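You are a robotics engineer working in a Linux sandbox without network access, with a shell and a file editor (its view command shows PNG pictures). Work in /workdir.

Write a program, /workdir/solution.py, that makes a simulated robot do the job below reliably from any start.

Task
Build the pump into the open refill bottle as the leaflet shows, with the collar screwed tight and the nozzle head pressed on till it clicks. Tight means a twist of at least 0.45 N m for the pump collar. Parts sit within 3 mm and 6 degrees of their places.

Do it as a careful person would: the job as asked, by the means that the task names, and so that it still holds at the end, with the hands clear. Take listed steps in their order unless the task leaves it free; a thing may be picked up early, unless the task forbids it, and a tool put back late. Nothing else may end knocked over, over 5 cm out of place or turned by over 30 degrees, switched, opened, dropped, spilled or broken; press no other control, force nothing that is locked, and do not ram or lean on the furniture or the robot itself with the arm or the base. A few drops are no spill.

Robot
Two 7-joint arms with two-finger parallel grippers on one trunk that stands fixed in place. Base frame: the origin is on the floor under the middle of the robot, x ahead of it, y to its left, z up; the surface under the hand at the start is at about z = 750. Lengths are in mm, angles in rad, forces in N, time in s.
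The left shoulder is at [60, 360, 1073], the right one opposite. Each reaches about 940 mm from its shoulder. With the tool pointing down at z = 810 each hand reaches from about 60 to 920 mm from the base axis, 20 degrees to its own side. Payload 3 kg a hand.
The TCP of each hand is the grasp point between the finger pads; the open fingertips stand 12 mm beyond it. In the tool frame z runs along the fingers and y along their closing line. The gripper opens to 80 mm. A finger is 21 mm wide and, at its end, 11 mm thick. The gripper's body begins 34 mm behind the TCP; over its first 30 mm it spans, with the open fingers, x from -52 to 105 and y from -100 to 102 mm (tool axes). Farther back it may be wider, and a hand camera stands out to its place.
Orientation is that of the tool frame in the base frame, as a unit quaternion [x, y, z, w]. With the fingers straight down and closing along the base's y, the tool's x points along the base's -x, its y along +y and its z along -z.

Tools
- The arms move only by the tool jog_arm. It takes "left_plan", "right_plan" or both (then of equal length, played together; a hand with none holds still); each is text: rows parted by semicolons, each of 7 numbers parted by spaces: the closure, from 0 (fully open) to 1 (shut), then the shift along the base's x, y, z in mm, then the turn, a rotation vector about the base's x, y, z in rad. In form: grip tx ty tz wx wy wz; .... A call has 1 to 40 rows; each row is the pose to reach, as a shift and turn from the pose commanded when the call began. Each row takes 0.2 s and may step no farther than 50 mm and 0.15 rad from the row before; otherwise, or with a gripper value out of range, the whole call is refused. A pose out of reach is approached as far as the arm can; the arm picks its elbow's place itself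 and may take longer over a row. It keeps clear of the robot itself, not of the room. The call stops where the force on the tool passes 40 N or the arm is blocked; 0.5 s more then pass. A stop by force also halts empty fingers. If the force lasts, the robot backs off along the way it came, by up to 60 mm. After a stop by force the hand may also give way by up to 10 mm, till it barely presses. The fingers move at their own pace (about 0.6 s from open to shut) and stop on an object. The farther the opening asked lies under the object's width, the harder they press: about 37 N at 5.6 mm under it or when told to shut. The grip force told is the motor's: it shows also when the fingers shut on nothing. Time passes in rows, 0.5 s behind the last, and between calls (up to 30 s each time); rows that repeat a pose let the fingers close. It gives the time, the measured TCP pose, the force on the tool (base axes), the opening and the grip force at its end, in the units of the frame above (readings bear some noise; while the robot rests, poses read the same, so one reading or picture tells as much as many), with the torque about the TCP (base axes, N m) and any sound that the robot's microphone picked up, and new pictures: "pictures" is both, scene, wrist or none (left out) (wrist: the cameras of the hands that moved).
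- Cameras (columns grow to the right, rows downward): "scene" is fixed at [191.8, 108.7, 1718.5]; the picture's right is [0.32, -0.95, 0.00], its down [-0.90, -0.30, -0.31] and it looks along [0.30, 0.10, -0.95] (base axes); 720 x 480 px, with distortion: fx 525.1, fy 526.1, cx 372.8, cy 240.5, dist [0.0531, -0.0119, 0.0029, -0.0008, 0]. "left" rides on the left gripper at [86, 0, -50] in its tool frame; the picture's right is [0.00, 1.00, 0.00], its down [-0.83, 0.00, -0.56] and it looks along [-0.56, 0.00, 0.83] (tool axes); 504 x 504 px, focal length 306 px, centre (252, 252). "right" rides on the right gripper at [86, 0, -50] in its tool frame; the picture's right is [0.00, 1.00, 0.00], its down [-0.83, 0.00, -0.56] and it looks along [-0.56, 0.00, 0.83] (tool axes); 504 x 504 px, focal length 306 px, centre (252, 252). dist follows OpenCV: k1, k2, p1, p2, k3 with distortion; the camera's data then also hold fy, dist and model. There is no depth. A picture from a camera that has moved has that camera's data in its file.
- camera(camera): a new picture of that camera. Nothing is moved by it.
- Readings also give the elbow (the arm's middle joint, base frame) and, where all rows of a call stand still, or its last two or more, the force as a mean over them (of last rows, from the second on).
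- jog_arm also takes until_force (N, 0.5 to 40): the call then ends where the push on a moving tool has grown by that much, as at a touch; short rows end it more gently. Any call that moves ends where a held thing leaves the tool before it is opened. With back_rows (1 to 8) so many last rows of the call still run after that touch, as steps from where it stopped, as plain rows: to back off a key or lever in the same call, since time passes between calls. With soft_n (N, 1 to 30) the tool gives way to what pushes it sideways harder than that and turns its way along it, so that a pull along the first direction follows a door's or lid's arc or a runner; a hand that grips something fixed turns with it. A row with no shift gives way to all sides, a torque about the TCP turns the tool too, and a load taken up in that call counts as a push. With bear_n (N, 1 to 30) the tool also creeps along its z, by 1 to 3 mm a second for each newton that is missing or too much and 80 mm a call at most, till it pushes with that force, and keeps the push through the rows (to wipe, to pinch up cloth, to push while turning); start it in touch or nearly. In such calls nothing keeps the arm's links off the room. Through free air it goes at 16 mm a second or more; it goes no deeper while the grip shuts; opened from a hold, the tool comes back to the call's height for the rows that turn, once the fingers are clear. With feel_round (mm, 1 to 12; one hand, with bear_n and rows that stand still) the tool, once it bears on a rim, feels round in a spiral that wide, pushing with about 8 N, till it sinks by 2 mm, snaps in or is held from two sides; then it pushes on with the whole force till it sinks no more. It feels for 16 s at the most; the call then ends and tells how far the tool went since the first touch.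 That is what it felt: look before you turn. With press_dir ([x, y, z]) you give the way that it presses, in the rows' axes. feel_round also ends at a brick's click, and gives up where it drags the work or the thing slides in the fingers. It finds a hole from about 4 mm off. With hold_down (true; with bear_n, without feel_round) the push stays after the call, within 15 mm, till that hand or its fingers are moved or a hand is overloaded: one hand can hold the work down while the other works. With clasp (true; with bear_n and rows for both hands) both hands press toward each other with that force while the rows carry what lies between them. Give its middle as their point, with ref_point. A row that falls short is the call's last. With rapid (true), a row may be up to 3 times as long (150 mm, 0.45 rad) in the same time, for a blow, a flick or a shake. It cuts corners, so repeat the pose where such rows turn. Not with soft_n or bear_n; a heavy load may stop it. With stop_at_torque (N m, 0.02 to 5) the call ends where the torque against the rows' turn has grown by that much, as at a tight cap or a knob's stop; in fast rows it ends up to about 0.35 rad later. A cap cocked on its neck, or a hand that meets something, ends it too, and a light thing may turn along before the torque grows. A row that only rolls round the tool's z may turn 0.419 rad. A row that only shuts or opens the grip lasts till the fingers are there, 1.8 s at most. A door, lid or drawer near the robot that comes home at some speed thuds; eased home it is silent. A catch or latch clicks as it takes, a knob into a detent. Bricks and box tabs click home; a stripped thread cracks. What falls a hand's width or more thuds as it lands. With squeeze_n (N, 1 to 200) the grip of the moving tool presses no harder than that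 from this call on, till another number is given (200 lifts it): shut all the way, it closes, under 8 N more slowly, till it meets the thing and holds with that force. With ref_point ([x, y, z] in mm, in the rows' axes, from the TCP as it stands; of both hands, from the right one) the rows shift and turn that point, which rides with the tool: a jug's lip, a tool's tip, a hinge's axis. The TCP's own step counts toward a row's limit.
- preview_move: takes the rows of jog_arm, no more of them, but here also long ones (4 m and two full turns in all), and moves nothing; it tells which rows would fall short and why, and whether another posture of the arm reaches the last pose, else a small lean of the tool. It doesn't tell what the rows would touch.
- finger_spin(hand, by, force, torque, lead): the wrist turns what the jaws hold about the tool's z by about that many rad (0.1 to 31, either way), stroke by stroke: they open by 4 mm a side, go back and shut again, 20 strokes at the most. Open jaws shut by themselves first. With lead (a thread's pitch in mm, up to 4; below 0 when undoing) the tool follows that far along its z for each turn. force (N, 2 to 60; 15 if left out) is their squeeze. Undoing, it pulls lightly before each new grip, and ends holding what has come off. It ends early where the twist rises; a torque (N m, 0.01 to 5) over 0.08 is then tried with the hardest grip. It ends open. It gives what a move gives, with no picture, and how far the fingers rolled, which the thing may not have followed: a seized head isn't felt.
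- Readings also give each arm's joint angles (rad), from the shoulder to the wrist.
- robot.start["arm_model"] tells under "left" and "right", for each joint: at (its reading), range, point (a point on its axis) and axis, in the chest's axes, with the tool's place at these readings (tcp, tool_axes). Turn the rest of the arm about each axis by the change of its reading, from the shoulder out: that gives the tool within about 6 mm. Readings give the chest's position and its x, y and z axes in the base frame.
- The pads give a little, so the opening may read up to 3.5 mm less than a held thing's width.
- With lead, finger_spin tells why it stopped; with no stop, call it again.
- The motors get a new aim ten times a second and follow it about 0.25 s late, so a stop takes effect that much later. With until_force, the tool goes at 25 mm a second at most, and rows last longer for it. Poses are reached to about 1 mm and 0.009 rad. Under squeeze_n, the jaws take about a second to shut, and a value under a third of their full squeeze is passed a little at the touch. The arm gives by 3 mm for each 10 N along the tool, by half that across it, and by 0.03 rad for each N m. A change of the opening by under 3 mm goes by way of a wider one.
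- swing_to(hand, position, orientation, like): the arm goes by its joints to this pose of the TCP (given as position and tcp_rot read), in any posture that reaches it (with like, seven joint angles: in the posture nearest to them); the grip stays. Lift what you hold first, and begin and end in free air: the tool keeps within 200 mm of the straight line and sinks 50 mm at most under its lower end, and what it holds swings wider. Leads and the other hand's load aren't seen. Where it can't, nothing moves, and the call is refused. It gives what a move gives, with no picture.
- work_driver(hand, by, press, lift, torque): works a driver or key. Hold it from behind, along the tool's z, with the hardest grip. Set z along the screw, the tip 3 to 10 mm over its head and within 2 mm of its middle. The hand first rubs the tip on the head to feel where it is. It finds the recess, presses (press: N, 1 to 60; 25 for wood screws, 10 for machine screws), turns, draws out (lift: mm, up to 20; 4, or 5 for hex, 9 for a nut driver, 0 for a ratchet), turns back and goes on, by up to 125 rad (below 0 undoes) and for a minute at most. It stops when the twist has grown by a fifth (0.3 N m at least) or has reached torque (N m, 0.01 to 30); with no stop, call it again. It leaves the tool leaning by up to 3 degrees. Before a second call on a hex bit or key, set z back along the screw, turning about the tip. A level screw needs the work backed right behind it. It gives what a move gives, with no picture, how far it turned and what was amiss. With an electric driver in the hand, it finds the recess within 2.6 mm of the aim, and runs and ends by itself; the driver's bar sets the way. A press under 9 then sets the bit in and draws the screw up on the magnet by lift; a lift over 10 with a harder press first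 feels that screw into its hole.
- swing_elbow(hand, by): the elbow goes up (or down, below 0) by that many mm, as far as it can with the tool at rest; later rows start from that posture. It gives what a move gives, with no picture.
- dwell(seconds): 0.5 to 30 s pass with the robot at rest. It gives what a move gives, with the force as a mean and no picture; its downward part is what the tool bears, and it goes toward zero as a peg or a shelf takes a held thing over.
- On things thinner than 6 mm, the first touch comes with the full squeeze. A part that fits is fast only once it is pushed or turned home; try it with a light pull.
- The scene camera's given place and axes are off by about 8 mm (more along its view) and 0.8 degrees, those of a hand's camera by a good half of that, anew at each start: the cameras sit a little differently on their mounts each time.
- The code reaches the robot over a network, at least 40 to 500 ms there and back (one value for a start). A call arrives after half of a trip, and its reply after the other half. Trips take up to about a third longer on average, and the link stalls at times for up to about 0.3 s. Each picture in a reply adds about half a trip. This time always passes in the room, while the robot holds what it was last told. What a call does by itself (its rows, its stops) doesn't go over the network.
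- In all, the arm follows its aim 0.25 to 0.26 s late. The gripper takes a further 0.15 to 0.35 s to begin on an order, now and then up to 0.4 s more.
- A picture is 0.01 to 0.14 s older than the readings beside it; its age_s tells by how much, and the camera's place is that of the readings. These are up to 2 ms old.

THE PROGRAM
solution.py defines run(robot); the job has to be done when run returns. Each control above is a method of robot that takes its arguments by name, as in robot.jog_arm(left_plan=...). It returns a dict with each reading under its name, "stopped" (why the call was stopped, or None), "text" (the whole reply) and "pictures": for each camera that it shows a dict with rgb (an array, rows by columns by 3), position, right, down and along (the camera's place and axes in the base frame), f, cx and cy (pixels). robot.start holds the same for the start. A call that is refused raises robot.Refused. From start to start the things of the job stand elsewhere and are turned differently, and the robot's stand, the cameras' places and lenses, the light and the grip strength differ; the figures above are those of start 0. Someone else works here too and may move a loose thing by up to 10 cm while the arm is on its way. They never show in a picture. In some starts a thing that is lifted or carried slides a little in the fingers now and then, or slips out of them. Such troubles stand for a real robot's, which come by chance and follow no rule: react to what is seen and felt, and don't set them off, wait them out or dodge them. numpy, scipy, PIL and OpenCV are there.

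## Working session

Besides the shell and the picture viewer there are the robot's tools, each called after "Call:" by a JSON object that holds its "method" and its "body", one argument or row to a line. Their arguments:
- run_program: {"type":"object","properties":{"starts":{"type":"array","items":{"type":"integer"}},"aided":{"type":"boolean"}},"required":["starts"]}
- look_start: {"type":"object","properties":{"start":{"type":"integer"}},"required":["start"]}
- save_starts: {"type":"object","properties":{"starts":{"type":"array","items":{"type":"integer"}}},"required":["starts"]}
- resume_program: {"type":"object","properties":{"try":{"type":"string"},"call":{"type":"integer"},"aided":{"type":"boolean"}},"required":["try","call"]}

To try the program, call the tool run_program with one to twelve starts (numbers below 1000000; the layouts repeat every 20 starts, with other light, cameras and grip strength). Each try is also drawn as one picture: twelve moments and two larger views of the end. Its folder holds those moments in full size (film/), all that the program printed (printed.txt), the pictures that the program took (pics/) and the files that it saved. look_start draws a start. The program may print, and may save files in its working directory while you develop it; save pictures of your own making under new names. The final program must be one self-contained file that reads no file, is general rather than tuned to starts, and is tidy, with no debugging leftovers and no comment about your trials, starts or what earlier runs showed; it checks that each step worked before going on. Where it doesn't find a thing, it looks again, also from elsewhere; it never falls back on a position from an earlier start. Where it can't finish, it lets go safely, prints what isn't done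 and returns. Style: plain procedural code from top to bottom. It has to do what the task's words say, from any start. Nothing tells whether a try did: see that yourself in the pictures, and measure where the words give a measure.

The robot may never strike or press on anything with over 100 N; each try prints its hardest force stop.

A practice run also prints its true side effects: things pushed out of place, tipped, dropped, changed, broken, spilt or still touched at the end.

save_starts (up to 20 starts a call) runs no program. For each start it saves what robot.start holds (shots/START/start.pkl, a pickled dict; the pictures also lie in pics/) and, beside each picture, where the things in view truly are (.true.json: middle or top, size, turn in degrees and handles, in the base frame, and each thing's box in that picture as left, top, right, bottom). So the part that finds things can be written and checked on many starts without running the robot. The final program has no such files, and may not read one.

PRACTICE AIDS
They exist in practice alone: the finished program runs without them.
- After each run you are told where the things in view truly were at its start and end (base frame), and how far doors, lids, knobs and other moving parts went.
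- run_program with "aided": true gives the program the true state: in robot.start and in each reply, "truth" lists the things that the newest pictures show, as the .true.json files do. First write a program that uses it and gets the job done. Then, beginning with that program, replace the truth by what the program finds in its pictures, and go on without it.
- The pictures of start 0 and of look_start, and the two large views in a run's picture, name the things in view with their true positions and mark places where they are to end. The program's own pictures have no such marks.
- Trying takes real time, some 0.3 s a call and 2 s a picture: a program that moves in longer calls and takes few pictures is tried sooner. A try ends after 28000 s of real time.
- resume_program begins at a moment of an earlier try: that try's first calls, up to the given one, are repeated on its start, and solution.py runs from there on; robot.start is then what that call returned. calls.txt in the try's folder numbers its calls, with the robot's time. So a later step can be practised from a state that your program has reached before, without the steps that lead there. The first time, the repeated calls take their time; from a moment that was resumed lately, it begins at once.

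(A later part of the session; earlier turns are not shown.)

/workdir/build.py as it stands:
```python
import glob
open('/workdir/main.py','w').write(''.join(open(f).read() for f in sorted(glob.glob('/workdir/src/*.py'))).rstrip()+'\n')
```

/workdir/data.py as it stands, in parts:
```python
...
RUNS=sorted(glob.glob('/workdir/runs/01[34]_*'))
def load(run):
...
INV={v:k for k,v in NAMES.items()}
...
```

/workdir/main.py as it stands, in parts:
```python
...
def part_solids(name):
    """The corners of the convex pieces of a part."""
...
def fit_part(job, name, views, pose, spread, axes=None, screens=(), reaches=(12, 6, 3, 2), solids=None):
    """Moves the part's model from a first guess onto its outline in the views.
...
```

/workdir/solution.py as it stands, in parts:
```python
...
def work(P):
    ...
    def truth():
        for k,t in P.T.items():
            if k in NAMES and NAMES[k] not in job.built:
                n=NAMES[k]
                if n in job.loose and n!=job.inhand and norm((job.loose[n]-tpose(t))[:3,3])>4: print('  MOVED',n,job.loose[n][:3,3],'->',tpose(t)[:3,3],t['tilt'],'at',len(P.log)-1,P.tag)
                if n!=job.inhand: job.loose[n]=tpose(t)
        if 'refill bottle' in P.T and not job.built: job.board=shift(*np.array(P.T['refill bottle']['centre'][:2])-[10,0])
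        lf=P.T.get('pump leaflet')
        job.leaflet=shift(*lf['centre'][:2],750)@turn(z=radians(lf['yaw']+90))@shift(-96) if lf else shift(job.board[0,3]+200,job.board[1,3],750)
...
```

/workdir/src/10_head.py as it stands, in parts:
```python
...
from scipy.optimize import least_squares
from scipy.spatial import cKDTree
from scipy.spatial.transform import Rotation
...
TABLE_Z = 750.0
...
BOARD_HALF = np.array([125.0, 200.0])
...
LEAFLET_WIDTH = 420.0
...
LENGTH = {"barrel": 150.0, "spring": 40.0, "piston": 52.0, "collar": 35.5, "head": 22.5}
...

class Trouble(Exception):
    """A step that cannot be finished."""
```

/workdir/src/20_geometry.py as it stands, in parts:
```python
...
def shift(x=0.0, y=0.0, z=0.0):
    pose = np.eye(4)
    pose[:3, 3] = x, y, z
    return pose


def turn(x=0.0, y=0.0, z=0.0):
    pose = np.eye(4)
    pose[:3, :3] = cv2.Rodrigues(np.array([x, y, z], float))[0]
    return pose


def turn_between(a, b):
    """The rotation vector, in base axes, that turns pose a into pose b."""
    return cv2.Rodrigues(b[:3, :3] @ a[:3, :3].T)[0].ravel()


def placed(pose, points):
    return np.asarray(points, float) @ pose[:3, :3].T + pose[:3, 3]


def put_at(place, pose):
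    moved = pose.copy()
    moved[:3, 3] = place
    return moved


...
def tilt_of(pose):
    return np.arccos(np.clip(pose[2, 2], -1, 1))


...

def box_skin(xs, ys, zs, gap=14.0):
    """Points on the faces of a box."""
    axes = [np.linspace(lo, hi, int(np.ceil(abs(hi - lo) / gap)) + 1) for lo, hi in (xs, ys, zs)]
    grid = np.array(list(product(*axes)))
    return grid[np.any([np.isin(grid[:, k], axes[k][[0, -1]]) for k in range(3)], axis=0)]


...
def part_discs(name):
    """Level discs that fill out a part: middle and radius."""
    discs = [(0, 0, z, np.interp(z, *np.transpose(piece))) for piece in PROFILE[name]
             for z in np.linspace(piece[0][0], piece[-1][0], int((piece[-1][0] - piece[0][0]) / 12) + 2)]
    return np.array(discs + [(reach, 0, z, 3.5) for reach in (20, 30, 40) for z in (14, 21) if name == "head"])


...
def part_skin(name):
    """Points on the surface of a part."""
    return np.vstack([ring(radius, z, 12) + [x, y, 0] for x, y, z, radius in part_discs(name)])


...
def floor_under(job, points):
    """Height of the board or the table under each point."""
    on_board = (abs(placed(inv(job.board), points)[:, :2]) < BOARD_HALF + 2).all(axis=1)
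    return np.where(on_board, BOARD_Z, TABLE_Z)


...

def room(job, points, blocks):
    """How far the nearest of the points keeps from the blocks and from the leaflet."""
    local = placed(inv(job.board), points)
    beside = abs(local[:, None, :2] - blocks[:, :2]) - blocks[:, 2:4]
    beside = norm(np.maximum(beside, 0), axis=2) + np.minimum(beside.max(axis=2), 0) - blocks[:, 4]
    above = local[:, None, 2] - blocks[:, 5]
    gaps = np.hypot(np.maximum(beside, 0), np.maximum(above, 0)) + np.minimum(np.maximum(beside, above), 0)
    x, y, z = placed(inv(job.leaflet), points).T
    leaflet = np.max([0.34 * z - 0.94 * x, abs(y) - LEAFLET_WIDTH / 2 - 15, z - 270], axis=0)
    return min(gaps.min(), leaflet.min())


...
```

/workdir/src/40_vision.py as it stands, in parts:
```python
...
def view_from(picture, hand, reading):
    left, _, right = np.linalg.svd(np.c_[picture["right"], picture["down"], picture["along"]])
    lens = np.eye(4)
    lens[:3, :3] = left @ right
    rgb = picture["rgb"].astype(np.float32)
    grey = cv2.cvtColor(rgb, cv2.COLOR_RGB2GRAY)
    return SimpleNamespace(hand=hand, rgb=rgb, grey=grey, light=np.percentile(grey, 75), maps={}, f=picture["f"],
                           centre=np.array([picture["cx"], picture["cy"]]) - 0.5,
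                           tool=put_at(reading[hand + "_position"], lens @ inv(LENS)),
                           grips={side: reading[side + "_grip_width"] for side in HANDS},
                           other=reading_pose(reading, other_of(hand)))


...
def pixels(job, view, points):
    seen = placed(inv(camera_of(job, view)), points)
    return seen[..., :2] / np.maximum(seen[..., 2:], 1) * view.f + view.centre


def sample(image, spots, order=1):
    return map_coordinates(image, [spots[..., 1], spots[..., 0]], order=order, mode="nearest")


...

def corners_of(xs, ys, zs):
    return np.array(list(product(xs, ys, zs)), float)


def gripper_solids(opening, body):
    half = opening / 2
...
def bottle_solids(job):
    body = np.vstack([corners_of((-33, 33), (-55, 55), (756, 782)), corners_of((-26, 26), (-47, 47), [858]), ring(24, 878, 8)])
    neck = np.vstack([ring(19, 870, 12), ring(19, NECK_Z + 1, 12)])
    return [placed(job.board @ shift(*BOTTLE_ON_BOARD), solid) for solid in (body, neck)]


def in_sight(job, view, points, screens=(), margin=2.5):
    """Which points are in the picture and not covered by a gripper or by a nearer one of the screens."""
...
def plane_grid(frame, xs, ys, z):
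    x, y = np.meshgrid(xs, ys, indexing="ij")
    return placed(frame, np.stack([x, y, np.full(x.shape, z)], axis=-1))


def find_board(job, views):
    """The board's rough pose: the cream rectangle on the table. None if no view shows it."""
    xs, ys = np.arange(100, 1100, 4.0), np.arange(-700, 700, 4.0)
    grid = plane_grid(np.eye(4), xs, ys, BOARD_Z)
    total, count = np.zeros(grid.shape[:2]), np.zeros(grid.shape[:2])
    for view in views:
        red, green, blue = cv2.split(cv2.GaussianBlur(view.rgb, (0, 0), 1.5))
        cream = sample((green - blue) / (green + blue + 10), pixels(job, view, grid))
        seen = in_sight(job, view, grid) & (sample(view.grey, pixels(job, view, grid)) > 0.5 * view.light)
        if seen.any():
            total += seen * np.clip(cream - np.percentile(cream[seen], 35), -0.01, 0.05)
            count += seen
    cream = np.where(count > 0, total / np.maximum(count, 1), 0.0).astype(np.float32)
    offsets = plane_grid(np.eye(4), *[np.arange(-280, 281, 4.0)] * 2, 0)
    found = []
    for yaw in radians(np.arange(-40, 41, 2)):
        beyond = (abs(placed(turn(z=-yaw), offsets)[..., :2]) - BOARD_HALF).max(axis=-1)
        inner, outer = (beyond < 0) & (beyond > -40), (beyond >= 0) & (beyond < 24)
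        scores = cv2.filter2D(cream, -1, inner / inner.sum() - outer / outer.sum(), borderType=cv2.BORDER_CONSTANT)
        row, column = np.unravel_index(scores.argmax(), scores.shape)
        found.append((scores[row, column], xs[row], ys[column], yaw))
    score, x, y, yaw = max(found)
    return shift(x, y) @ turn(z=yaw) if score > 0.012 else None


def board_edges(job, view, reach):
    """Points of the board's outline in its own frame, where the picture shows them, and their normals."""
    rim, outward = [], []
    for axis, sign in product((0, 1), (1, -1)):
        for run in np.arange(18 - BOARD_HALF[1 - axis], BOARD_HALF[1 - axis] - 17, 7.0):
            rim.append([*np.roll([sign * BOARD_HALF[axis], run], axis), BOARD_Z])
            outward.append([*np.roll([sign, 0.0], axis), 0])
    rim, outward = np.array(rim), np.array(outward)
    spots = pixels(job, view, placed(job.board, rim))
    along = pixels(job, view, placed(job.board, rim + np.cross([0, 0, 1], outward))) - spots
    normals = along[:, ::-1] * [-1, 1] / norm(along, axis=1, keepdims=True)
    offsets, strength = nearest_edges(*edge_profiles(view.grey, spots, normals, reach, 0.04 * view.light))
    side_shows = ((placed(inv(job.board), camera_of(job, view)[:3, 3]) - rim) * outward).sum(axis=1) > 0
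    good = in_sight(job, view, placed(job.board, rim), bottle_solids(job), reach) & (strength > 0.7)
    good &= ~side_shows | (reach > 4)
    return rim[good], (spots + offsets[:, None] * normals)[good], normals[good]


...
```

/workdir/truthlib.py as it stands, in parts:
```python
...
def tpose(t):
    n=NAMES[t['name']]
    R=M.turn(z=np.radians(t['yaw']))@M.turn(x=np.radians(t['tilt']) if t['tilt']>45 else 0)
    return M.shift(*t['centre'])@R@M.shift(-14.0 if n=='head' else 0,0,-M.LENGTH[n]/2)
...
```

View /workdir/pics/m.png

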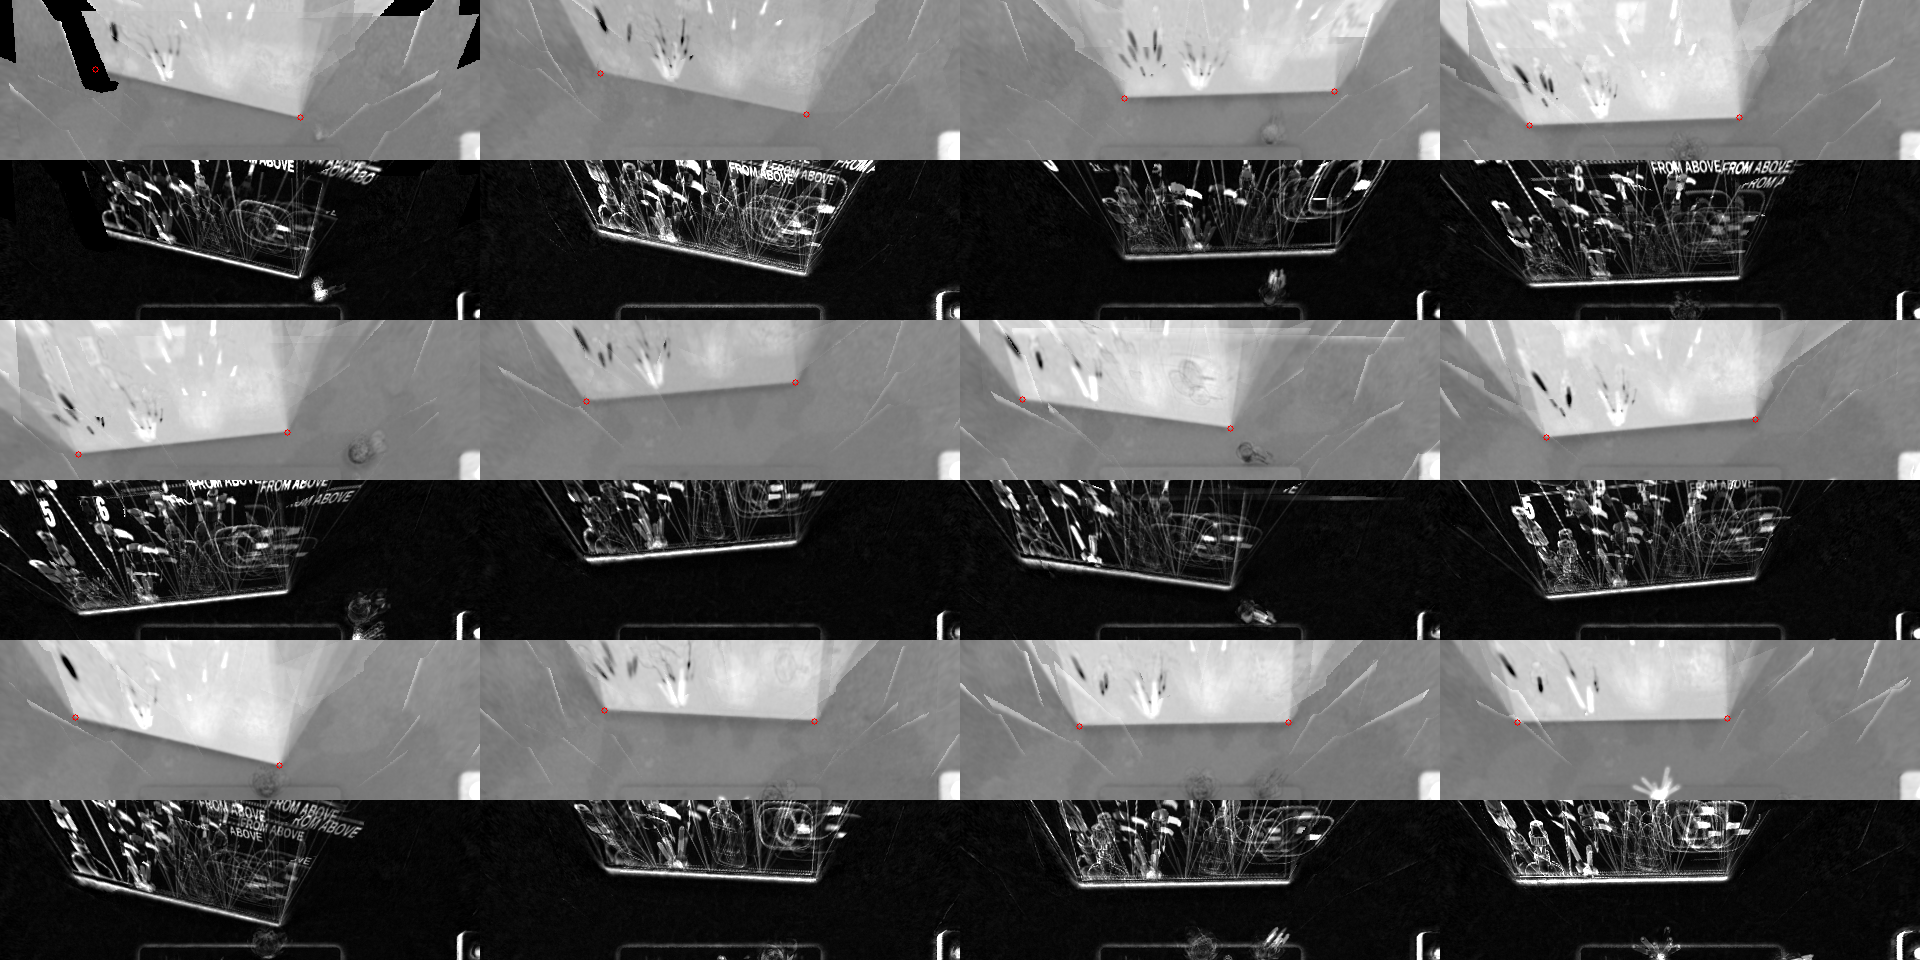

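```bash
cd /workdir; python - <<'E'
s=open('src/40_vision.py').read()
i=s.index('def find_board'); j=s.index('def board_edges')
s=s[:i]+'''def correlate(image, kernel):
    return cv2.filter2D(image, -1, kernel.astype(np.float32), borderType=cv2.BORDER_CONSTANT)


def find_patch(job, views, z, colour, pattern):
    """The pose of a patch on the table that has less of this colour than what lies around it, or None."""
    xs, ys = np.arange(100, 1200, 4.0), np.arange(-700, 700, 4.0)
    grid = plane_grid(np.eye(4), xs, ys, z)
    total, count = np.zeros((2, *grid.shape[:2]), np.float32)
    for view in views:
        channels, spots = cv2.split(cv2.GaussianBlur(view.rgb, (0, 0), 1.5)), pixels(job, view, grid)
        tint = sample((channels[1] - channels[colour]) / (channels[1] + channels[colour] + 10), spots)
        seen = in_sight(job, view, grid) & (sample(view.grey, spots) > 0.5 * view.light)
        if seen.any():
            total += seen * np.clip(tint - np.percentile(tint[seen], 35), -0.01, 0.05)
            count += seen
    offsets = plane_grid(np.eye(4), *[np.arange(-280, 281, 4.0)] * 2, 0)
    found = []
    for yaw in radians(np.arange(-40, 41)):
        inner, outer = pattern(*placed(turn(z=-yaw), offsets)[..., :2].transpose(2, 0, 1))
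        scores = correlate(total / np.maximum(count, 1), inner / inner.sum() - outer / outer.sum())
        row, column = np.unravel_index(scores.argmax(), scores.shape)
        found.append((scores[row, column], xs[row], ys[column], yaw))
    score, x, y, yaw = max(found)
    return shift(x, y) @ turn(z=yaw) if score > 0.012 else None


def board_pattern(x, y):
    beyond = np.maximum(abs(x) - BOARD_HALF[0], abs(y) - BOARD_HALF[1])
    return (beyond < 0) & (beyond > -40), (beyond >= 0) & (beyond < 24)


def leaflet_pattern(x, y):
    """The leaflet's front face seems to start at its foot and to cover the table behind that."""
    inner = (x > 0) & (x < 20) & (abs(y) < LEAFLET_WIDTH / 2)
    return inner, ~inner & (x > -16) & (x < 16) & (abs(y) < LEAFLET_WIDTH / 2 + 30)


'''+s[j:]
open('src/40_vision.py','w').write(s)
E
cat > src/47_search.py <<'E'
def likeness(view, name):
    """How much each pixel looks like the part, from 0 to 1."""
    red, _, blue = cv2.split(cv2.GaussianBlur(view.rgb, (0, 0), 0.8))
    tint = (blue - red) / (blue + red + 20)
    bluish = np.clip((tint - np.median(tint) - 0.15) / 0.15, 0, 1)
    dark = np.clip((0.55 - view.grey / view.light) / 0.15, 0, 1).astype(np.float32)
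    if name == "barrel":
        return np.clip((blue / (cv2.medianBlur(blue.astype(np.uint8), 61) + 1.0) - 1.02) / 0.08, 0, 1) * (1 - bluish)
    if name == "spring":
        square = np.ones((5, 5))
        coils = cv2.morphologyEx(view.grey, cv2.MORPH_BLACKHAT, square) / (cv2.dilate(view.grey, square) + 0.3 * view.light)
        coils = cv2.morphologyEx(cv2.morphologyEx(coils, cv2.MORPH_CLOSE, square), cv2.MORPH_OPEN, square)
        solid = cv2.dilate(cv2.morphologyEx(np.maximum(bluish, dark), cv2.MORPH_OPEN, square), square)
        return np.clip((coils - 0.03) / 0.07, 0, 1) * (1 - solid)
    return bluish if name == "piston" else dark


@cache
def part_pattern(name):
    """Points just inside the part's surface, and points a little outside it."""
    skin = part_skin(name)
    grid = corners_of(*(np.arange(low - 10, high + 10, 2.0) for low, high in zip(skin.min(axis=0), skin.max(axis=0))))
    faces = [ConvexHull(solid).equations for solid in part_solids(name)]
    depth = np.min([(grid @ face[:, :3].T + face[:, 3]).max(axis=1) for face in faces], axis=0)
    return grid[(depth < 0) & (depth > -4)], grid[(depth > 3) & (depth < 8)]


def stances(name):
    """The poses in which the part can rest on a floor at height 0, its middle over the origin."""
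    for tilt, spin, lift in STANCES[name]:
        round_from_above = tilt % 180 == 0 and name != "head"
        for yaw in radians(np.arange(0, 360, 360 if round_from_above else 10)):
            pose = turn(z=yaw) @ turn(x=radians(tilt)) @ turn(z=radians(spin)) @ shift(z=-LENGTH[name] / 2)
            yield shift(z=lift - placed(pose, part_skin(name))[:, 2].min()) @ pose


def part_guesses(job, name, views, cell=3.0):
    """Score and pose of the likeliest places of a part, from the space that looks like it in all views."""
    xs, ys, zs = np.arange(-230, 330, cell), np.arange(-400, 400, cell), np.arange(cell / 2, 60, cell)
    floor = plane_grid(job.board, xs, ys, 0)
    floor[..., 2] = floor_under(job, floor.reshape(-1, 3)).reshape(floor.shape[:2])
    space = floor + zs[:, None, None, None] * [0, 0, 1]
    total, count = np.zeros((2, *space.shape[:3]), np.float32)
    for view in views:
        seen = in_sight(job, view, space, bottle_solids(job))
        total += seen * sample(likeness(view, name), pixels(job, view, space), 0)
        count += seen
    filled = (total / np.maximum(count + 0.2, 2.5)) ** 2
    filled[leaflet_gap(job, space) < 3] = 0
    reach = int(max(LENGTH[name] / 2, 45) / cell) + 5
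    bins = (np.r_[zs - cell / 2, 60], *[(np.arange(-reach, reach + 2) - 0.5) * cell] * 2)
    guesses = []
    for pose in stances(name):
        inner, outer = (np.histogramdd(placed(pose, points)[:, [2, 0, 1]], bins)[0] for points in part_pattern(name))
        kernel = inner / inner.sum() - outer / outer.sum()
        scores = sum(correlate(layer, cut) for layer, cut in zip(filled, kernel) if cut.any())
        for _ in range(3):
            row, column = np.unravel_index(scores.argmax(), scores.shape)
            guesses.append((scores[row, column], put_at(floor[row, column], job.board) @ pose))
            cv2.circle(scores, (int(column), int(row)), 10, -1, -1)
    return sorted(guesses, key=lambda guess: -guess[0])


def fit_loose(job, name, views, pose, slack):
    """Fits a part that rests on the table, up to slack mm from the pose given."""
    others = [placed(job.loose[other], solid) for other in job.loose if other != name for solid in part_solids(other)]
    lying = abs(pose[2, 2]) < 0.7
    spread = [slack, slack, 1, 0.06, 0.06, 0.03 * slack * (lying or name == "head")]
    return fit_part(job, name, views, pose, spread, screens=bottle_solids(job) + others)


def find_part(job, name, views):
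    """The pose of a loose part, or None if the views do not show it."""
    tried, found = [], []
    guesses = part_guesses(job, name, views)
    for score, guess in guesses:
        marks = placed(guess, part_discs(name)[:, :3])
        if score > max(0.15, 0.7 * guesses[0][0]) and len(tried) < 4 and all(abs(marks - other).max() > 15 for other in tried):
            tried.append(marks)
            pose, quality = fit_loose(job, name, views, guess, 3)
            found.append((quality + score, quality, pose))
    DEBUG.append([(round(a-b,2),round(b,2)) for a,b,_ in found])
    _, quality, pose = max(found, key=lambda fit: fit[0], default=(0, 0, None))
    return pose if quality > 0.5 else None

DEBUG=[]
E
python - <<'E'
def sub(f,a,b):
    s=open(f).read(); assert a in s,(f,a); open(f,'w').write(s.replace(a,b))
sub('/workdir/src/10_head.py','import cKDTree','import ConvexHull, cKDTree')
sub('/workdir/src/10_head.py','''

class Trouble''','''# how a part can come to rest: tilt and spin about its axis in degrees, height over the floor
STANCES = {
    "barrel": [(90, 0, 8.5), (84, 0, 0)],
    "spring": [(0, 0, 0), (90, 0, 0)],
    "piston": [(0, 0, 0), (94, 0, 0)],
    "collar": [(0, 0, 0), (95, 0, 0), (180, 0, 0)],
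    "head": [(0, 0, 0), (85, -17, 0), (85, 197, 0), (180, 0, 0)],
}


class Trouble''')
sub('/workdir/src/20_geometry.py','''    x, y, z = placed(inv(job.leaflet), points).T
    leaflet = np.max([0.34 * z - 0.94 * x, abs(y) - LEAFLET_WIDTH / 2 - 15, z - 270], axis=0)
    return min(gaps.min(), leaflet.min())
''','''    return min(gaps.min(), leaflet_gap(job, points).min())
''')
sub('/workdir/src/20_geometry.py','''def room(job, points''','''def leaflet_gap(job, points):
    """How far each point keeps from the leaflet, which leans back from its foot."""
    x, y, z = np.moveaxis(placed(inv(job.leaflet), points) - [0, 0, TABLE_Z], -1, 0)
    return np.max([0.34 * z - 0.94 * x - 3, abs(y) - LEAFLET_WIDTH / 2 - 8, z - 270], axis=0)


def room(job, points''')
E
python build.py; cat > t.py <<'E'
from data import *
import time,sys
for run in RUNS[int(sys.argv[1])::2]:
    job,V=load(run); vs=[v for v in V if v.tag in('first','survey')]; T=vs[-1].T; t0=time.time()
    job.leaflet=M.find_patch(job,vs,750,0,M.leaflet_pattern); lf=T['pump leaflet']; L=M.shift(*lf['centre'][:2],0)@M.turn(z=np.radians(lf['yaw']+90))@M.shift(-96)
    print(run[-2:],'leaflet',(np.linalg.inv(L)@job.leaflet)[:2,3],np.degrees(M.turn_between(L,job.leaflet))[2].round(1),round(time.time()-t0,1))
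    for n in ('collar','head','piston','barrel','spring'):
        t0=time.time(); p=M.find_part(job,n,vs); g=tpose(T[INV[n]])
        if p is None: print('  ',n,'NONE',M.DEBUG[-1]); continue
        job.loose[n]=p
        print('  ',n,((p-g)[:3,3]).round(1),'tilt',np.degrees(M.tilt_of(p)).round(),T[INV[n]]['tilt'],'dyaw',np.degrees(M.turn_between(g,p))[2].round(),str(M.DEBUG[-1]).replace('np.float32','').replace('np.float64',''),round(time.time()-t0,1))
E
export OMP_NUM_THREADS=1 OPENCV_FOR_THREADS_NUM=1; python t.py 0 > a.txt & python t.py 1 > b.txt; wait; cat a.txt b.txt
```

```text
Still running in the background as job /tmp/bash_jobs.1000/d8c35e8a45b6 (pid 2977).
```

```bash
cd /workdir; sleep 60; cat a.txt b.txt; top -bn1 | head -12
```

```text
21 leaflet [ 2.234 -7.279] -1.0 2.1
   collar [-0.5  0.6 -0.5] tilt 0.0 0 dyaw 126.0 [((0.76), (0.95)), ((0.59), (0.45)), ((0.59), (0.56)), ((0.58), (0.51))] 18.7
   head [-1.3 -0.2  0.4] tilt 1.0 0 dyaw 0.0 [((0.71), (0.97)), ((0.7), (0.63)), ((0.7), (0.59)), ((0.69), (0.51))] 37.8
   piston [-0.7 -0.1  0.4] tilt 0.0 0 dyaw -115.0 [((0.76), (1.0))] 8.6
   barrel [-0.6  0.6  0.8] tilt 90.0 90 dyaw 0.0 [((0.34), (0.83)), ((0.3), (0.4)), ((0.3), (0.4)), ((0.29), (0.4))] 21.3
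   spring [-0.1  0.4 -0.8] tilt 0.0 0 dyaw -63.0 [((0.69), (0.85))] 8.2
23 leaflet [ 4.881 -1.821] 0.0 2.3
   collar [-0.8 -0.1  0.3] tilt 3.0 0 dyaw -37.0 [((0.56), (0.84)), ((0.49), (0.46)), ((0.48), (0.53)), ((0.48), (0.41))] 14.8
   head [0.4 0.6 0.4] tilt 1.0 0 dyaw -0.0 [((0.71), (0.94)), ((0.67), (0.61)), ((0.66), (0.62)), ((0.66), (0.65))] 32.2
   piston [ 0.2 -0.2  0.3] tilt 0.0 0 dyaw 167.0 [((0.75), (1.0))] 8.5
   barrel [0.5 0.5 1.1] tilt 90.0 90 dyaw 0.0 [((0.34), (0.87)), ((0.31), (0.39)), ((0.3), (0.42)), ((0.29), (0.41))] 18.4
   spring [ 0.6  0.  -0.6] tilt 1.0 0 dyaw -15.0 [((0.63), (0.75))] 7.3
25 leaflet [ 321.458 -457.071] -5.0 2.0
   collar [ 1.  -0.6 -0.2] tilt 1.0 0 dyaw 173.0 [((0.65), (0.99)), ((0.56), (0.53)), ((0.55), (0.49)), ((0.54), (0.56))] 13.4
   head [-0.  -0.3  0.1] tilt 1.0 0 dyaw -0.0 [((0.74), (0.99)), ((0.7), (0.65)), ((0.69), (0.63)), ((0.69), (0.63))] 31.9
   piston [0.3 0.4 0.3] tilt 0.0 0 dyaw 175.0 [((0.66), (1.0))] 8.0
   barrel [0.2 0.7 0.9] tilt 90.0 90 dyaw 0.0 [((0.34), (0.82)), ((0.34), (0.31)), ((0.33), (0.31)), ((0.31), (0.35))] 19.5
   spring [ 0.7 -0.5 -0.4] tilt 1.0 0 dyaw -68.0 [((0.76), (0.93))] 8.4
28 leaflet [3.953 8.27 ] 0.0 2.1
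   collar [ 0.9 -2.  -0.4] tilt 4.0 0 dyaw -51.0 [((0.68), (0.96)), ((0.57), (0.53)), ((0.55), (0.49)), ((0.55), (0.57))] 14.7
   head [ 0.6 -1.2 -0.1] tilt 3.0 0 dyaw 0.0 [((0.69), (0.98)), ((0.66), (0.63)), ((0.66), (0.67)), ((0.66), (0.52))] 31.5
   piston [-0.1 -0.1 -0. ] tilt 0.0 0 dyaw -8.0 [((0.76), (1.0))] 7.8
   barrel [0.1 0.4 0.7] tilt 90.0 90 dyaw 0.0 [((0.36), (0.85)), ((0.32), (0.4)), ((0.32), (0.38)), ((0.31), (0.38))] 17.6
   spring [ 0.4 -0.5 -0.6] tilt 1.0 0 dyaw 36.0 [((0.66), (0.84))] 7.4
32 leaflet [2.533 9.21 ] -1.0 2.1
   collar [ 0.8 -0.5 -0.2] tilt 3.0 0 dyaw -153.0 [((0.67), (0.98)), ((0.6), (0.5)), ((0.59), (0.51)), ((0.59), (0.51))] 14.1
   head [-0.5 -0.6  0.6] tilt 2.0 0 dyaw -0.0 [((0.72), (0.99)), ((0.67), (0.63)), ((0.67), (0.64)), ((0.67), (0.65))] 32.6
   piston [-0.3 -1.1  0.8] tilt 1.0 0 dyaw -52.0 [((0.78), (1.0))] 8.1
   barrel [-0.2 -0.1  1. ] tilt 90.0 90 dyaw 0.0 [((0.35), (0.86)), ((0.31), (0.4)), ((0.31), (0.38)), ((0.3), (0.4))] 17.5
   spring [ 0.1 -0.3 -0.9] tilt 0.0 0 dyaw 122.0 [((0.52), (0.86))] 7.3
34 leaflet [2.032 2.64 ] 0.0 1.9
   collar [ 0.5 -0.2 -0.3] tilt 2.0 0 dyaw 175.0 [((0.68), (0.97)), ((0.6), (0.54)), ((0.6), (0.54)), ((0.59), (0.48))] 13.2
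   head [ 0.6 -0.4  0.2] tilt 1.0 0 dyaw 0.0 [((0.71), (0.99)), ((0.69), (0.65)), ((0.69), (0.67)), ((0.69), (0.62))] 31.6
   piston [ 0.  -0.3  0.5] tilt 0.0 0 dyaw -165.0 [((0.69), (1.0))] 7.7
   barrel [0.  0.7 0.5] tilt 90.0 90 dyaw 0.0 [((0.35), (0.84)), ((0.31), (0.41)), ((0.31), (0.39)), ((0.3), (0.39))] 17.2
   spring [-0.2  0.2 -0.7] tilt 0.0 0 dyaw 8.0 [((0.53), (0.83))] 7.3
38 leaflet [402.193 341.395] -18.0 1.9
   collar [-0.8  0.9  0. ] tilt 3.0 0 dyaw -40.0 [((0.68), (0.96)), ((0.6), (0.4)), ((0.59), (0.54)), ((0.59), (0.48))] 13.3
   head [-0.7 -0.   0.7] tilt 2.0 0 dyaw 0.0 [((0.73), (0.98)), ((0.68), (0.63)), ((0.68), (0.63)), ((0.67), (0.74))] 31.2
   piston [-0.5 -0.1  0.9] tilt 0.0 0 dyaw 51.0 [((0.76), (1.0))] 7.8
   barrel [-0.1  0.3  0.9] tilt 90.0 90 dyaw 0.0 [((0.36), (0.87)), ((0.35), (0.34)), ((0.34), (0.35)), ((0.34), (0.36))] 17.3
   spring [ 0.1  0.3 -0.8] tilt 1.0 0 dyaw 143.0 [((0.61), (0.94)), ((0.49), (0.54)), ((0.46), (0.53)), ((0.43), (0.44))] 7.9
20 leaflet [-396.505 -553.137] -1.0 2.1
   collar [ 0.2 -0.   0.2] tilt 0.0 0 dyaw 171.0 [((0.72), (0.99)), ((0.59), (0.47)), ((0.58), (0.41)), ((0.58), (0.41))] 18.2
   head [0.3 0.3 0.8] tilt 1.0 0 dyaw 0.0 [((0.74), (0.98)), ((0.69), (0.59)), ((0.69), (0.67)), ((0.69), (0.68))] 38.3
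   piston [-0.   0.4  0.8] tilt 0.0 0 dyaw 93.0 [((0.73), (1.0))] 10.0
   barrel [0.3 0.6 0.7] tilt 90.0 90 dyaw 0.0 [((0.36), (0.87)), ((0.35), (0.37)), ((0.35), (0.32)), ((0.33), (0.39))] 24.3
   spring [ 0.3  0.8 -0.2] tilt 1.0 0 dyaw 167.0 [((0.65), (0.99))] 8.8
24 leaflet [3.022 2.246] 0.0 2.1
   collar [ 0.1  0.8 -0.7] tilt 2.0 0 dyaw -143.0 [((0.71), (0.98)), ((0.6), (0.56)), ((0.6), (0.52)), ((0.57), (0.42))] 14.0
   head [-0.4  0.8  0.4] tilt 1.0 0 dyaw 0.0 [((0.71), (0.98)), ((0.7), (0.62)), ((0.7), (0.59)), ((0.7), (0.62))] 33.0
   piston [-0.5  0.4  0.7] tilt 0.0 0 dyaw 35.0 [((0.73), (1.0))] 8.2
   barrel [-0.1  0.7  0.3] tilt 90.0 90 dyaw 0.0 [((0.37), (0.83)), ((0.33), (0.4)), ((0.33), (0.37)), ((0.31), (0.39))] 18.4
   spring [-0.5  0.5 -0.4] tilt 0.0 0 dyaw -145.0 [((0.7), (0.89))] 7.7
27 leaflet [ 229.009 -430.23 ] -4.0 2.1
   collar [-0.6  1.1 -0.6] tilt 4.0 0 dyaw 116.0 [((0.65), (0.96)), ((0.55), (0.47)), ((0.54), (0.43)), ((0.54), (0.58))] 14.9
   head [ 0.1 -0.3  0.6] tilt 1.0 0 dyaw -0.0 [((0.72), (0.99)), ((0.69), (0.61)), ((0.68), (0.63)), ((0.68), (0.6))] 32.5
   piston [-0.1 -0.   0.3] tilt 0.0 0 dyaw 60.0 [((0.7), (1.0))] 8.0
   barrel NONE [(np.float32(0.45), np.float32(0.27)), (np.float32(0.43), np.float32(0.31)), (np.float32(0.43), np.float32(0.3)), (np.float32(0.43), np.float32(0.32))]
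   spring [-0.2 -0.4 -0.7] tilt 1.0 0 dyaw 176.0 [((0.62), (0.87))] 9.1
29 leaflet [2.096 5.204] 0.0 2.2
   collar [ 2.1  1.  -0.4] tilt 7.0 10 dyaw -17.0 [((0.64), (0.93)), ((0.57), (0.54)), ((0.57), (0.6)), ((0.56), (0.57))] 14.1
   head [-0.2  0.6  0.2] tilt 1.0 0 dyaw 0.0 [((0.73), (0.99)), ((0.7), (0.61)), ((0.7), (0.6)), ((0.7), (0.64))] 32.4
   piston [0.6 0.6 0.7] tilt 1.0 0 dyaw -109.0 [((0.71), (1.0))] 8.0
   barrel [0.  0.8 0.9] tilt 90.0 90 dyaw 0.0 [((0.35), (0.83)), ((0.31), (0.37)), ((0.31), (0.39)), ((0.3), (0.38))] 18.0
   spring [-1.   0.9 -0.4] tilt 1.0 0 dyaw -89.0 [((0.75), (0.89))] 7.7
33 leaflet [ 2.918 -0.873] 0.0 2.0
   collar [ 0.5 -0.4 -0.2] tilt 2.0 0 dyaw 171.0 [((0.73), (0.97)), ((0.6), (0.53)), ((0.6), (0.49)), ((0.58), (0.55))] 13.6
   head [ 0.7 -0.3  1. ] tilt 2.0 0 dyaw -1.0 [((0.72), (0.96)), ((0.68), (0.59)), ((0.68), (0.6)), ((0.68), (0.68))] 31.7
   piston [0.1 0.  0.1] tilt 0.0 0 dyaw -34.0 [((0.66), (1.0))] 7.8
   barrel [0.4 0.  0.8] tilt 90.0 90 dyaw -0.0 [((0.34), (0.85)), ((0.31), (0.4)), ((0.31), (0.38)), ((0.3), (0.4))] 18.2
   spring [-0.4 -0.  -0.8] tilt 0.0 0 dyaw -126.0 [((0.76), (0.85))] 7.5
36 leaflet [ 272.009 -402.133] 1.0 2.0
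   collar [2.5 0.2 1. ] tilt 10.0 11 dyaw -25.0 [((0.66), (0.99)), ((0.6), (0.51)), ((0.59), (0.54)), ((0.59), (0.49))] 13.9
   head [ 0.2 -0.6  0.8] tilt 1.0 0 dyaw 0.0 [((0.66), (0.98)), ((0.66), (0.65)), ((0.65), (0.69)), ((0.65), (0.67))] 31.6
   piston [-0.   0.3  0.4] tilt 0.0 0 dyaw -104.0 [((0.73), (1.0))] 7.8
   barrel [-0.2  0.7  0.1] tilt 90.0 90 dyaw 0.0 [((0.36), (0.83)), ((0.32), (0.27)), ((0.32), (0.4)), ((0.32), (0.37))] 16.9
   spring [ 0.3 -0.6 -0.3] tilt 1.0 0 dyaw -159.0 [((0.63), (0.98)), ((0.47), (0.52)), ((0.45), (0.52))] 7.7
top - 12:00:38 up  1:56,  0 users,  load average: 0.54, 1.38, 1.07
Tasks: 72 total, 1 running, 70 sleep, 0 d-sleep, 0 stopped, 1 zombie
%Cpu(s):  0.0 us,  0.0 sy,  0.0 ni,100.0 id,  0.0 wa,  0.0 hi,  0.0 si,  0.0 st 
MiB Mem :   3987.2 total,   3666.5 free,    332.0 used,    209.7 buff/cache     
MiB Swap:      0.0 total,      0.0 free,      0.0 used.   3655.3 avail Mem 

  PID USER      PR  NI    VIRT    RES    SHR S  %CPU  %MEM     TIME+ COMMAND
    1 root      10 -10   62108  11232   9200 S   0.0   0.3   0:22.31 process_a+
    2 root      20   0       0      0      0 S   0.0   0.0   0:00.00 kthreadd
    3 root      20   0       0      0      0 S   0.0   0.0   0:00.00 pool_work+
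    4 root       0 -20       0      0      0 I   0.0   0.0   0:00.00 kworker/R+
    5 root       0 -20       0      0      0 I   0.0   0.0   0:00.00 kworker/R+
```

```bash
cd /workdir; cat > src/47_search.py <<'E'
def likeness(view, name):
    """How much each pixel looks like the part, from 0 to 1."""
    red, _, blue = cv2.split(cv2.GaussianBlur(view.rgb, (0, 0), 0.8))
    tint = (blue - red) / (blue + red + 20)
    bluish = np.clip((tint - np.median(tint) - 0.15) / 0.15, 0, 1)
    dark = np.clip((0.55 - view.grey / view.light) / 0.15, 0, 1)
    if name == "barrel":
        ground = cv2.medianBlur(view.rgb.astype(np.uint8), 61).astype(np.float32)
        paler = tint - (ground[..., 2] - ground[..., 0]) / (ground[..., 2] + ground[..., 0] + 20)
        return np.clip((paler - 0.008) / 0.015, 0, 1) * np.clip((blue / (ground[..., 2] + 1) - 0.85) / 0.15, 0, 1) * (1 - bluish)
    if name == "spring":
        square = np.ones((5, 5))
        coils = cv2.morphologyEx(view.grey, cv2.MORPH_BLACKHAT, square) / (cv2.dilate(view.grey, square) + 0.3 * view.light)
        coils = cv2.morphologyEx(cv2.morphologyEx(coils, cv2.MORPH_CLOSE, square), cv2.MORPH_OPEN, square)
        solid = cv2.dilate(cv2.morphologyEx(np.maximum(bluish, dark), cv2.MORPH_OPEN, square), square)
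        return np.clip((coils - 0.03) / 0.07, 0, 1) * (1 - solid)
    return bluish if name == "piston" else dark


def filled(job, views, maps, points):
    """How much each point in space looks like the part from all views that show it."""
    seen = np.array([in_sight(job, view, points, bottle_solids(job)) for view in views])
    likes = np.array([sample(image, pixels(job, view, points), 0) for view, image in zip(views, maps)])
    return ((seen * likes).sum(axis=0) / np.maximum(seen.sum(axis=0) + 0.2, 2.5)) ** 2 * (leaflet_gap(job, points) > 3)


@cache
def part_pattern(name):
    """Points just inside the part's surface, and points a little outside it."""
    skin = part_skin(name)
    cloud = np.random.default_rng(0).uniform(skin.min(axis=0) - 9, skin.max(axis=0) + 9, (30000, 3))
    faces = [ConvexHull(solid).equations for solid in part_solids(name)]
    depth = np.min([(cloud @ face[:, :3].T + face[:, 3]).max(axis=1) for face in faces], axis=0)
    return cloud[(depth < 0) & (depth > -4)][:500], cloud[(depth > 3) & (depth < 8)][:500]


def stances(name):
    """The poses in which the part can rest on a floor at height 0, with its bulk over the origin."""
    bulk = np.average(part_discs(name)[:, :3], axis=0, weights=part_discs(name)[:, 3] ** 2)
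    for tilt, spin, lift in STANCES[name]:
        round_from_above = tilt % 180 == 0 and name != "head"
        for yaw in radians(np.arange(0, 360, 360 if round_from_above else 10)):
            pose = turn(z=yaw) @ turn(x=radians(tilt)) @ turn(z=radians(spin)) @ shift(*-bulk)
            yield shift(z=lift - placed(pose, part_skin(name))[:, 2].min()) @ pose


def part_guesses(job, name, views, cell=2.5):
    """Score and pose of the likeliest places of a part, the best first."""
    maps = [likeness(view, name) for view in views]
    floor = plane_grid(job.board, np.arange(-230, 330, 4.0), np.arange(-400, 400, 4.0), 0)
    floor[..., 2] = floor_under(job, floor)
    columns = sum(filled(job, views, maps, floor + [0, 0, height]) for height in (7, 17, 27))
    spots = cv2.GaussianBlur(columns, (0, 0), 1.5) - cv2.GaussianBlur(columns, (0, 0), 6)
    reach = int(max(LENGTH[name], 60) / cell) + 4
    across = np.arange(-reach, reach + 1) * cell
    block = corners_of(across, across, np.arange(26) * cell).reshape(len(across), len(across), -1, 3)
    steps = corners_of(range(-5, 6), range(-5, 6), [0])
    strides = np.array([block.shape[1] * block.shape[2], block.shape[2], 1])
    guesses = []
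    for _ in range(5):
        row, column = np.unravel_index(spots.argmax(), spots.shape)
        cv2.circle(spots, (int(column), int(row)), 5, -1, -1)
        space = filled(job, views, maps, floor[row, column] + block).ravel()
        for pose in stances(name):
            cells = [np.rint(placed(pose, points) / cell) + [reach, reach, 0] for points in part_pattern(name)]
            inner, outer = (space[((steps @ strides)[:, None] + part[part[:, 2] >= 0] @ strides).astype(int)] for part in cells)
            scores = inner.mean(axis=1) - outer.mean(axis=1)
            guesses.append((scores.max(), shift(*floor[row, column] + cell * steps[scores.argmax()]) @ pose))
    return sorted(guesses, key=lambda guess: -guess[0])


def fit_loose(job, name, views, pose, slack):
    """Fits a part that rests on the table, up to slack mm from the pose given."""
    others = [placed(job.loose[other], solid) for other in job.loose if other != name for solid in part_solids(other)]
    lying = abs(pose[2, 2]) < 0.7
    spread = [slack, slack, 1, 0.06, 0.06, 0.03 * slack * (lying or name == "head")]
    return fit_part(job, name, views, pose, spread, screens=bottle_solids(job) + others)


def find_part(job, name, views):
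    """The pose of a loose part, or None if the views do not show it."""
    tried, found = [], []
    guesses = part_guesses(job, name, views)
    for score, guess in guesses:
        marks = placed(guess, part_discs(name)[:, :3])
        if score > max(0.15, 0.7 * guesses[0][0]) and all(abs(marks - other).max() > 15 for other in tried):
            tried.append(marks)
            pose, quality = fit_loose(job, name, views, guess, 3)
            found.append((quality + score, quality, pose))
            if quality > 0.9 or len(tried) == 6:
                break
    DEBUG.append([(round(float(a-b),2),round(float(b),2)) for a,b,_ in found])
    _, quality, pose = max(found, key=lambda fit: fit[0], default=(0, 0, None))
    return pose if quality > 0.6 else None

DEBUG=[]
E
python - <<'E'
def sub(f,a,b):
    s=open(f).read(); assert a in s,(f,a); open(f,'w').write(s.replace(a,b))
sub('/workdir/src/20_geometry.py','points)[:, :2]) < BOARD_HALF + 2).all(axis=1)','points)[..., :2]) < BOARD_HALF + 2).all(axis=-1)')
sub('/workdir/src/20_geometry.py','def box_skin(','''def corners_of(xs, ys, zs):
    return np.stack(np.meshgrid(xs, ys, zs, indexing="ij"), axis=-1).reshape(-1, 3).astype(float)


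def box_skin(''')
sub('/workdir/src/20_geometry.py','grid = np.array(list(product(*axes)))','grid = corners_of(*axes)')
sub('/workdir/src/40_vision.py','''def corners_of(xs, ys, zs):
    return np.array(list(product(xs, ys, zs)), float)


''','')
sub('/workdir/src/40_vision.py','def find_patch(job, views, z, colour, pattern):','def find_patch(job, views, colour, pattern, region):')
sub('/workdir/src/40_vision.py','plane_grid(np.eye(4), xs, ys, z)\n','plane_grid(np.eye(4), xs, ys, TABLE_Z + 1)\n')
sub('/workdir/src/40_vision.py','outer / outer.sum())\n','outer / outer.sum()) * region(grid)\n')
sub('/workdir/src/40_vision.py','def board_edges','''def find_board(job, views):
    return find_patch(job, views, 2, board_pattern, lambda grid: abs(grid[..., 1]) < 450)


def find_leaflet(job, views):
    behind_board = inv(job.board @ shift(300))
    return find_patch(job, views, 0, leaflet_pattern, lambda grid: (abs(placed(behind_board, grid)[..., :2]) < (170, 280)).all(axis=-1))


def board_edges''')
E
sed -i 's/M.find_patch(job,vs,750,0,M.leaflet_pattern)/M.find_leaflet(job,vs)/' t.py
python build.py; export OMP_NUM_THREADS=1 OPENCV_FOR_THREADS_NUM=1; timeout 500 python t.py 0 > a.txt & timeout 500 python t.py 1 > b.txt; wait; cat a.txt b.txt | grep -v piston | cut -c1-130
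```

```text
21 leaflet [ 1.334 -3.382] -1.0 2.3
   collar [-0.5  0.6 -0.5] tilt 0.0 0 dyaw 126.0 [(0.77, 0.95)] 1.8
   head [-1.4 -0.2  0.3] tilt 1.0 0 dyaw 1.0 [(0.72, 0.97)] 1.8
   barrel [-0.6  0.6  0.8] tilt 90.0 90 dyaw 0.0 [(0.49, 0.83), (0.43, 0.4), (0.43, 0.4), (0.39, 0.83), (0.38, 0.4), (0.38, 0.34)]
   spring [-0.1  0.4 -0.8] tilt 0.0 0 dyaw -63.0 [(0.67, 0.85)] 1.5
23 leaflet [1.023 2.316] 0.0 2.4
   collar [-0.8 -0.1  0.3] tilt 3.0 0 dyaw -37.0 [(0.58, 0.84), (0.51, 0.5), (0.5, 0.46), (0.49, 0.44), (0.48, 0.41), (0.47, 0.39)
   head [0.4 0.8 0.3] tilt 0.0 0 dyaw -0.0 [(0.7, 0.94)] 2.1
   barrel [0.5 0.5 1. ] tilt 90.0 90 dyaw 0.0 [(0.5, 0.87), (0.44, 0.39), (0.44, 0.42), (0.39, 0.41), (0.39, 0.87), (0.38, 0.31)] 
   spring [ 0.6  0.  -0.6] tilt 1.0 0 dyaw -15.0 [(0.61, 0.75)] 1.6
25 leaflet [ 3.354 -1.323] 0.0 2.2
   collar [ 1.  -0.6 -0.2] tilt 1.0 0 dyaw 173.0 [(0.68, 0.99)] 1.4
   head [-0.  -0.3  0.1] tilt 1.0 0 dyaw -0.0 [(0.74, 0.99)] 1.8
   barrel [0.3 0.7 0.9] tilt 90.0 90 dyaw 0.0 [(0.49, 0.82), (0.42, 0.38), (0.42, 0.4), (0.38, 0.82), (0.38, 0.35), (0.37, 0.39)] 
   spring [ 0.7 -0.6 -0.5] tilt 1.0 0 dyaw -68.0 [(0.74, 0.93)] 2.0
28 leaflet [ 1.106 -0.209] 0.0 2.6
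   collar [ 0.9 -2.  -0.4] tilt 4.0 0 dyaw -51.0 [(0.71, 0.96)] 1.6
   head [ 0.5 -1.2 -0.1] tilt 3.0 0 dyaw 0.0 [(0.71, 0.98)] 2.6
   barrel [0.1 0.4 0.7] tilt 90.0 90 dyaw 0.0 [(0.51, 0.85), (0.43, 0.37), (0.43, 0.4), (0.39, 0.85), (0.39, 0.38), (0.38, 0.32)] 
   spring [ 0.4 -0.5 -0.6] tilt 1.0 0 dyaw 36.0 [(0.67, 0.84)] 3.4
32 leaflet [ 1.334 -3.382] 0.0 4.3
   collar [ 0.8 -0.5 -0.2] tilt 3.0 0 dyaw -153.0 [(0.74, 0.98)] 3.5
   head [-0.5 -0.6  0.6] tilt 2.0 0 dyaw -0.0 [(0.74, 0.99)] 3.5
   barrel [-0.2 -0.1  0.9] tilt 90.0 90 dyaw 0.0 [(0.5, 0.86), (0.43, 0.38), (0.43, 0.41), (0.39, 0.87), (0.38, 0.4), (0.37, 0.32)
   spring [ 0.2 -0.3 -0.9] tilt 0.0 0 dyaw 122.0 [(0.51, 0.86)] 2.4
34 leaflet [2.032 2.64 ] 0.0 2.8
   collar [ 0.5 -0.2 -0.3] tilt 2.0 0 dyaw 175.0 [(0.75, 0.97)] 4.0
   head [ 0.6 -0.4  0.2] tilt 1.0 0 dyaw 0.0 [(0.75, 0.99)] 4.7
   barrel [-0.   0.7  0.6] tilt 90.0 90 dyaw 0.0 [(0.52, 0.84), (0.44, 0.39), (0.44, 0.41), (0.4, 0.84), (0.39, 0.39), (0.39, 0.34
   spring [-0.2  0.1 -0.7] tilt 0.0 0 dyaw 8.0 [(0.56, 0.82)] 2.4
38 leaflet [ 2.276 -8.991] 0.0 3.6
   collar [-0.8  0.9  0. ] tilt 3.0 0 dyaw -40.0 [(0.7, 0.96)] 3.1
   head [-0.7 -0.   0.7] tilt 2.0 0 dyaw 0.0 [(0.72, 0.98)] 4.0
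   barrel [-0.2  0.2  0.8] tilt 90.0 90 dyaw 0.0 [(0.53, 0.87), (0.45, 0.54), (0.44, 0.55), (0.4, 0.5), (0.4, 0.88), (0.39, 0.88)]
   spring [ 0.1  0.2 -0.8] tilt 1.0 0 dyaw 143.0 [(0.57, 0.94)] 2.3
20 leaflet [ 2.72  13.448] -1.0 2.3
   collar [ 0.2 -0.   0.2] tilt 0.0 0 dyaw 171.0 [(0.74, 0.99)] 2.0
   head [0.3 0.3 0.8] tilt 1.0 0 dyaw 0.0 [(0.75, 0.98)] 2.0
   barrel [0.3 0.6 0.7] tilt 90.0 90 dyaw 0.0 [(0.51, 0.87), (0.44, 0.42), (0.44, 0.37), (0.4, 0.87), (0.39, 0.37), (0.39, 0.31)] 
   spring [ 0.3  0.8 -0.3] tilt 1.0 0 dyaw 167.0 [(0.64, 0.99)] 1.8
24 leaflet [3.022 2.246] 0.0 2.4
   collar [ 0.1  0.8 -0.7] tilt 2.0 0 dyaw -143.0 [(0.73, 0.97)] 1.5
   head [-0.3  0.9  0.4] tilt 1.0 0 dyaw 0.0 [(0.75, 0.99)] 2.1
   barrel [-0.1  0.7  0.4] tilt 90.0 90 dyaw 0.0 [(0.52, 0.83), (0.44, 0.37), (0.44, 0.4), (0.42, 0.83), (0.4, 0.33), (0.4, 0.83)]
   spring [-0.5  0.5 -0.4] tilt 0.0 0 dyaw -145.0 [(0.7, 0.89)] 1.5
27 leaflet [1.922 3.212] 0.0 2.3
   collar [-0.5  1.1 -0.6] tilt 4.0 0 dyaw 116.0 [(0.65, 0.97)] 1.4
   head [ 0.1 -0.3  0.6] tilt 1.0 0 dyaw -0.0 [(0.72, 0.99)] 1.9
   barrel [-0.1  0.1  0.4] tilt 90.0 90 dyaw 0.0 [(0.53, 0.85), (0.45, 0.38), (0.45, 0.4), (0.41, 0.85), (0.4, 0.34), (0.4, 0.37)]
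   spring [-0.2 -0.5 -0.7] tilt 1.0 0 dyaw 176.0 [(0.62, 0.87)] 1.7
29 leaflet [1.748 1.219] 0.0 2.5
   collar [2.3 1.2 2.3] tilt 5.0 10 dyaw -17.0 [(0.68, 0.94)] 1.9
   head [-0.2  0.6  0.2] tilt 1.0 0 dyaw 0.0 [(0.76, 0.99)] 2.6
   barrel [0.  0.9 0.9] tilt 90.0 90 dyaw 0.0 [(0.54, 0.83), (0.44, 0.37), (0.44, 0.4), (0.4, 0.84), (0.39, 0.38), (0.39, 0.32)] 1
   spring [-1.   0.9 -0.4] tilt 1.0 0 dyaw -89.0 [(0.74, 0.89)] 2.3
33 leaflet [ 2.918 -0.873] 0.0 3.4
   collar [ 0.5 -0.4 -0.2] tilt 2.0 0 dyaw 171.0 [(0.74, 0.97)] 2.4
   head [ 0.7 -0.3  1. ] tilt 2.0 0 dyaw -1.0 [(0.72, 0.96)] 3.9
   barrel [0.4 0.  0.9] tilt 90.0 90 dyaw -0.0 [(0.52, 0.85), (0.44, 0.38), (0.44, 0.4), (0.4, 0.85), (0.39, 0.33), (0.39, 0.39)] 
   spring [-0.4 -0.  -0.8] tilt 0.0 0 dyaw -126.0 [(0.74, 0.85)] 2.6
36 leaflet [3.032 2.623] 0.0 3.7
   collar [2.5 0.2 1. ] tilt 10.0 11 dyaw -25.0 [(0.66, 0.99)] 2.5
   head [ 0.2 -0.6  0.8] tilt 1.0 0 dyaw 0.0 [(0.7, 0.98)] 4.0
   barrel [-0.2  0.7  0.1] tilt 90.0 90 dyaw 0.0 [(0.5, 0.83), (0.43, 0.37), (0.42, 0.4), (0.39, 0.83), (0.37, 0.39), (0.37, 0.32)
   spring [ 0.3 -0.6 -0.3] tilt 1.0 0 dyaw -159.0 [(0.64, 0.98)] 2.7
```

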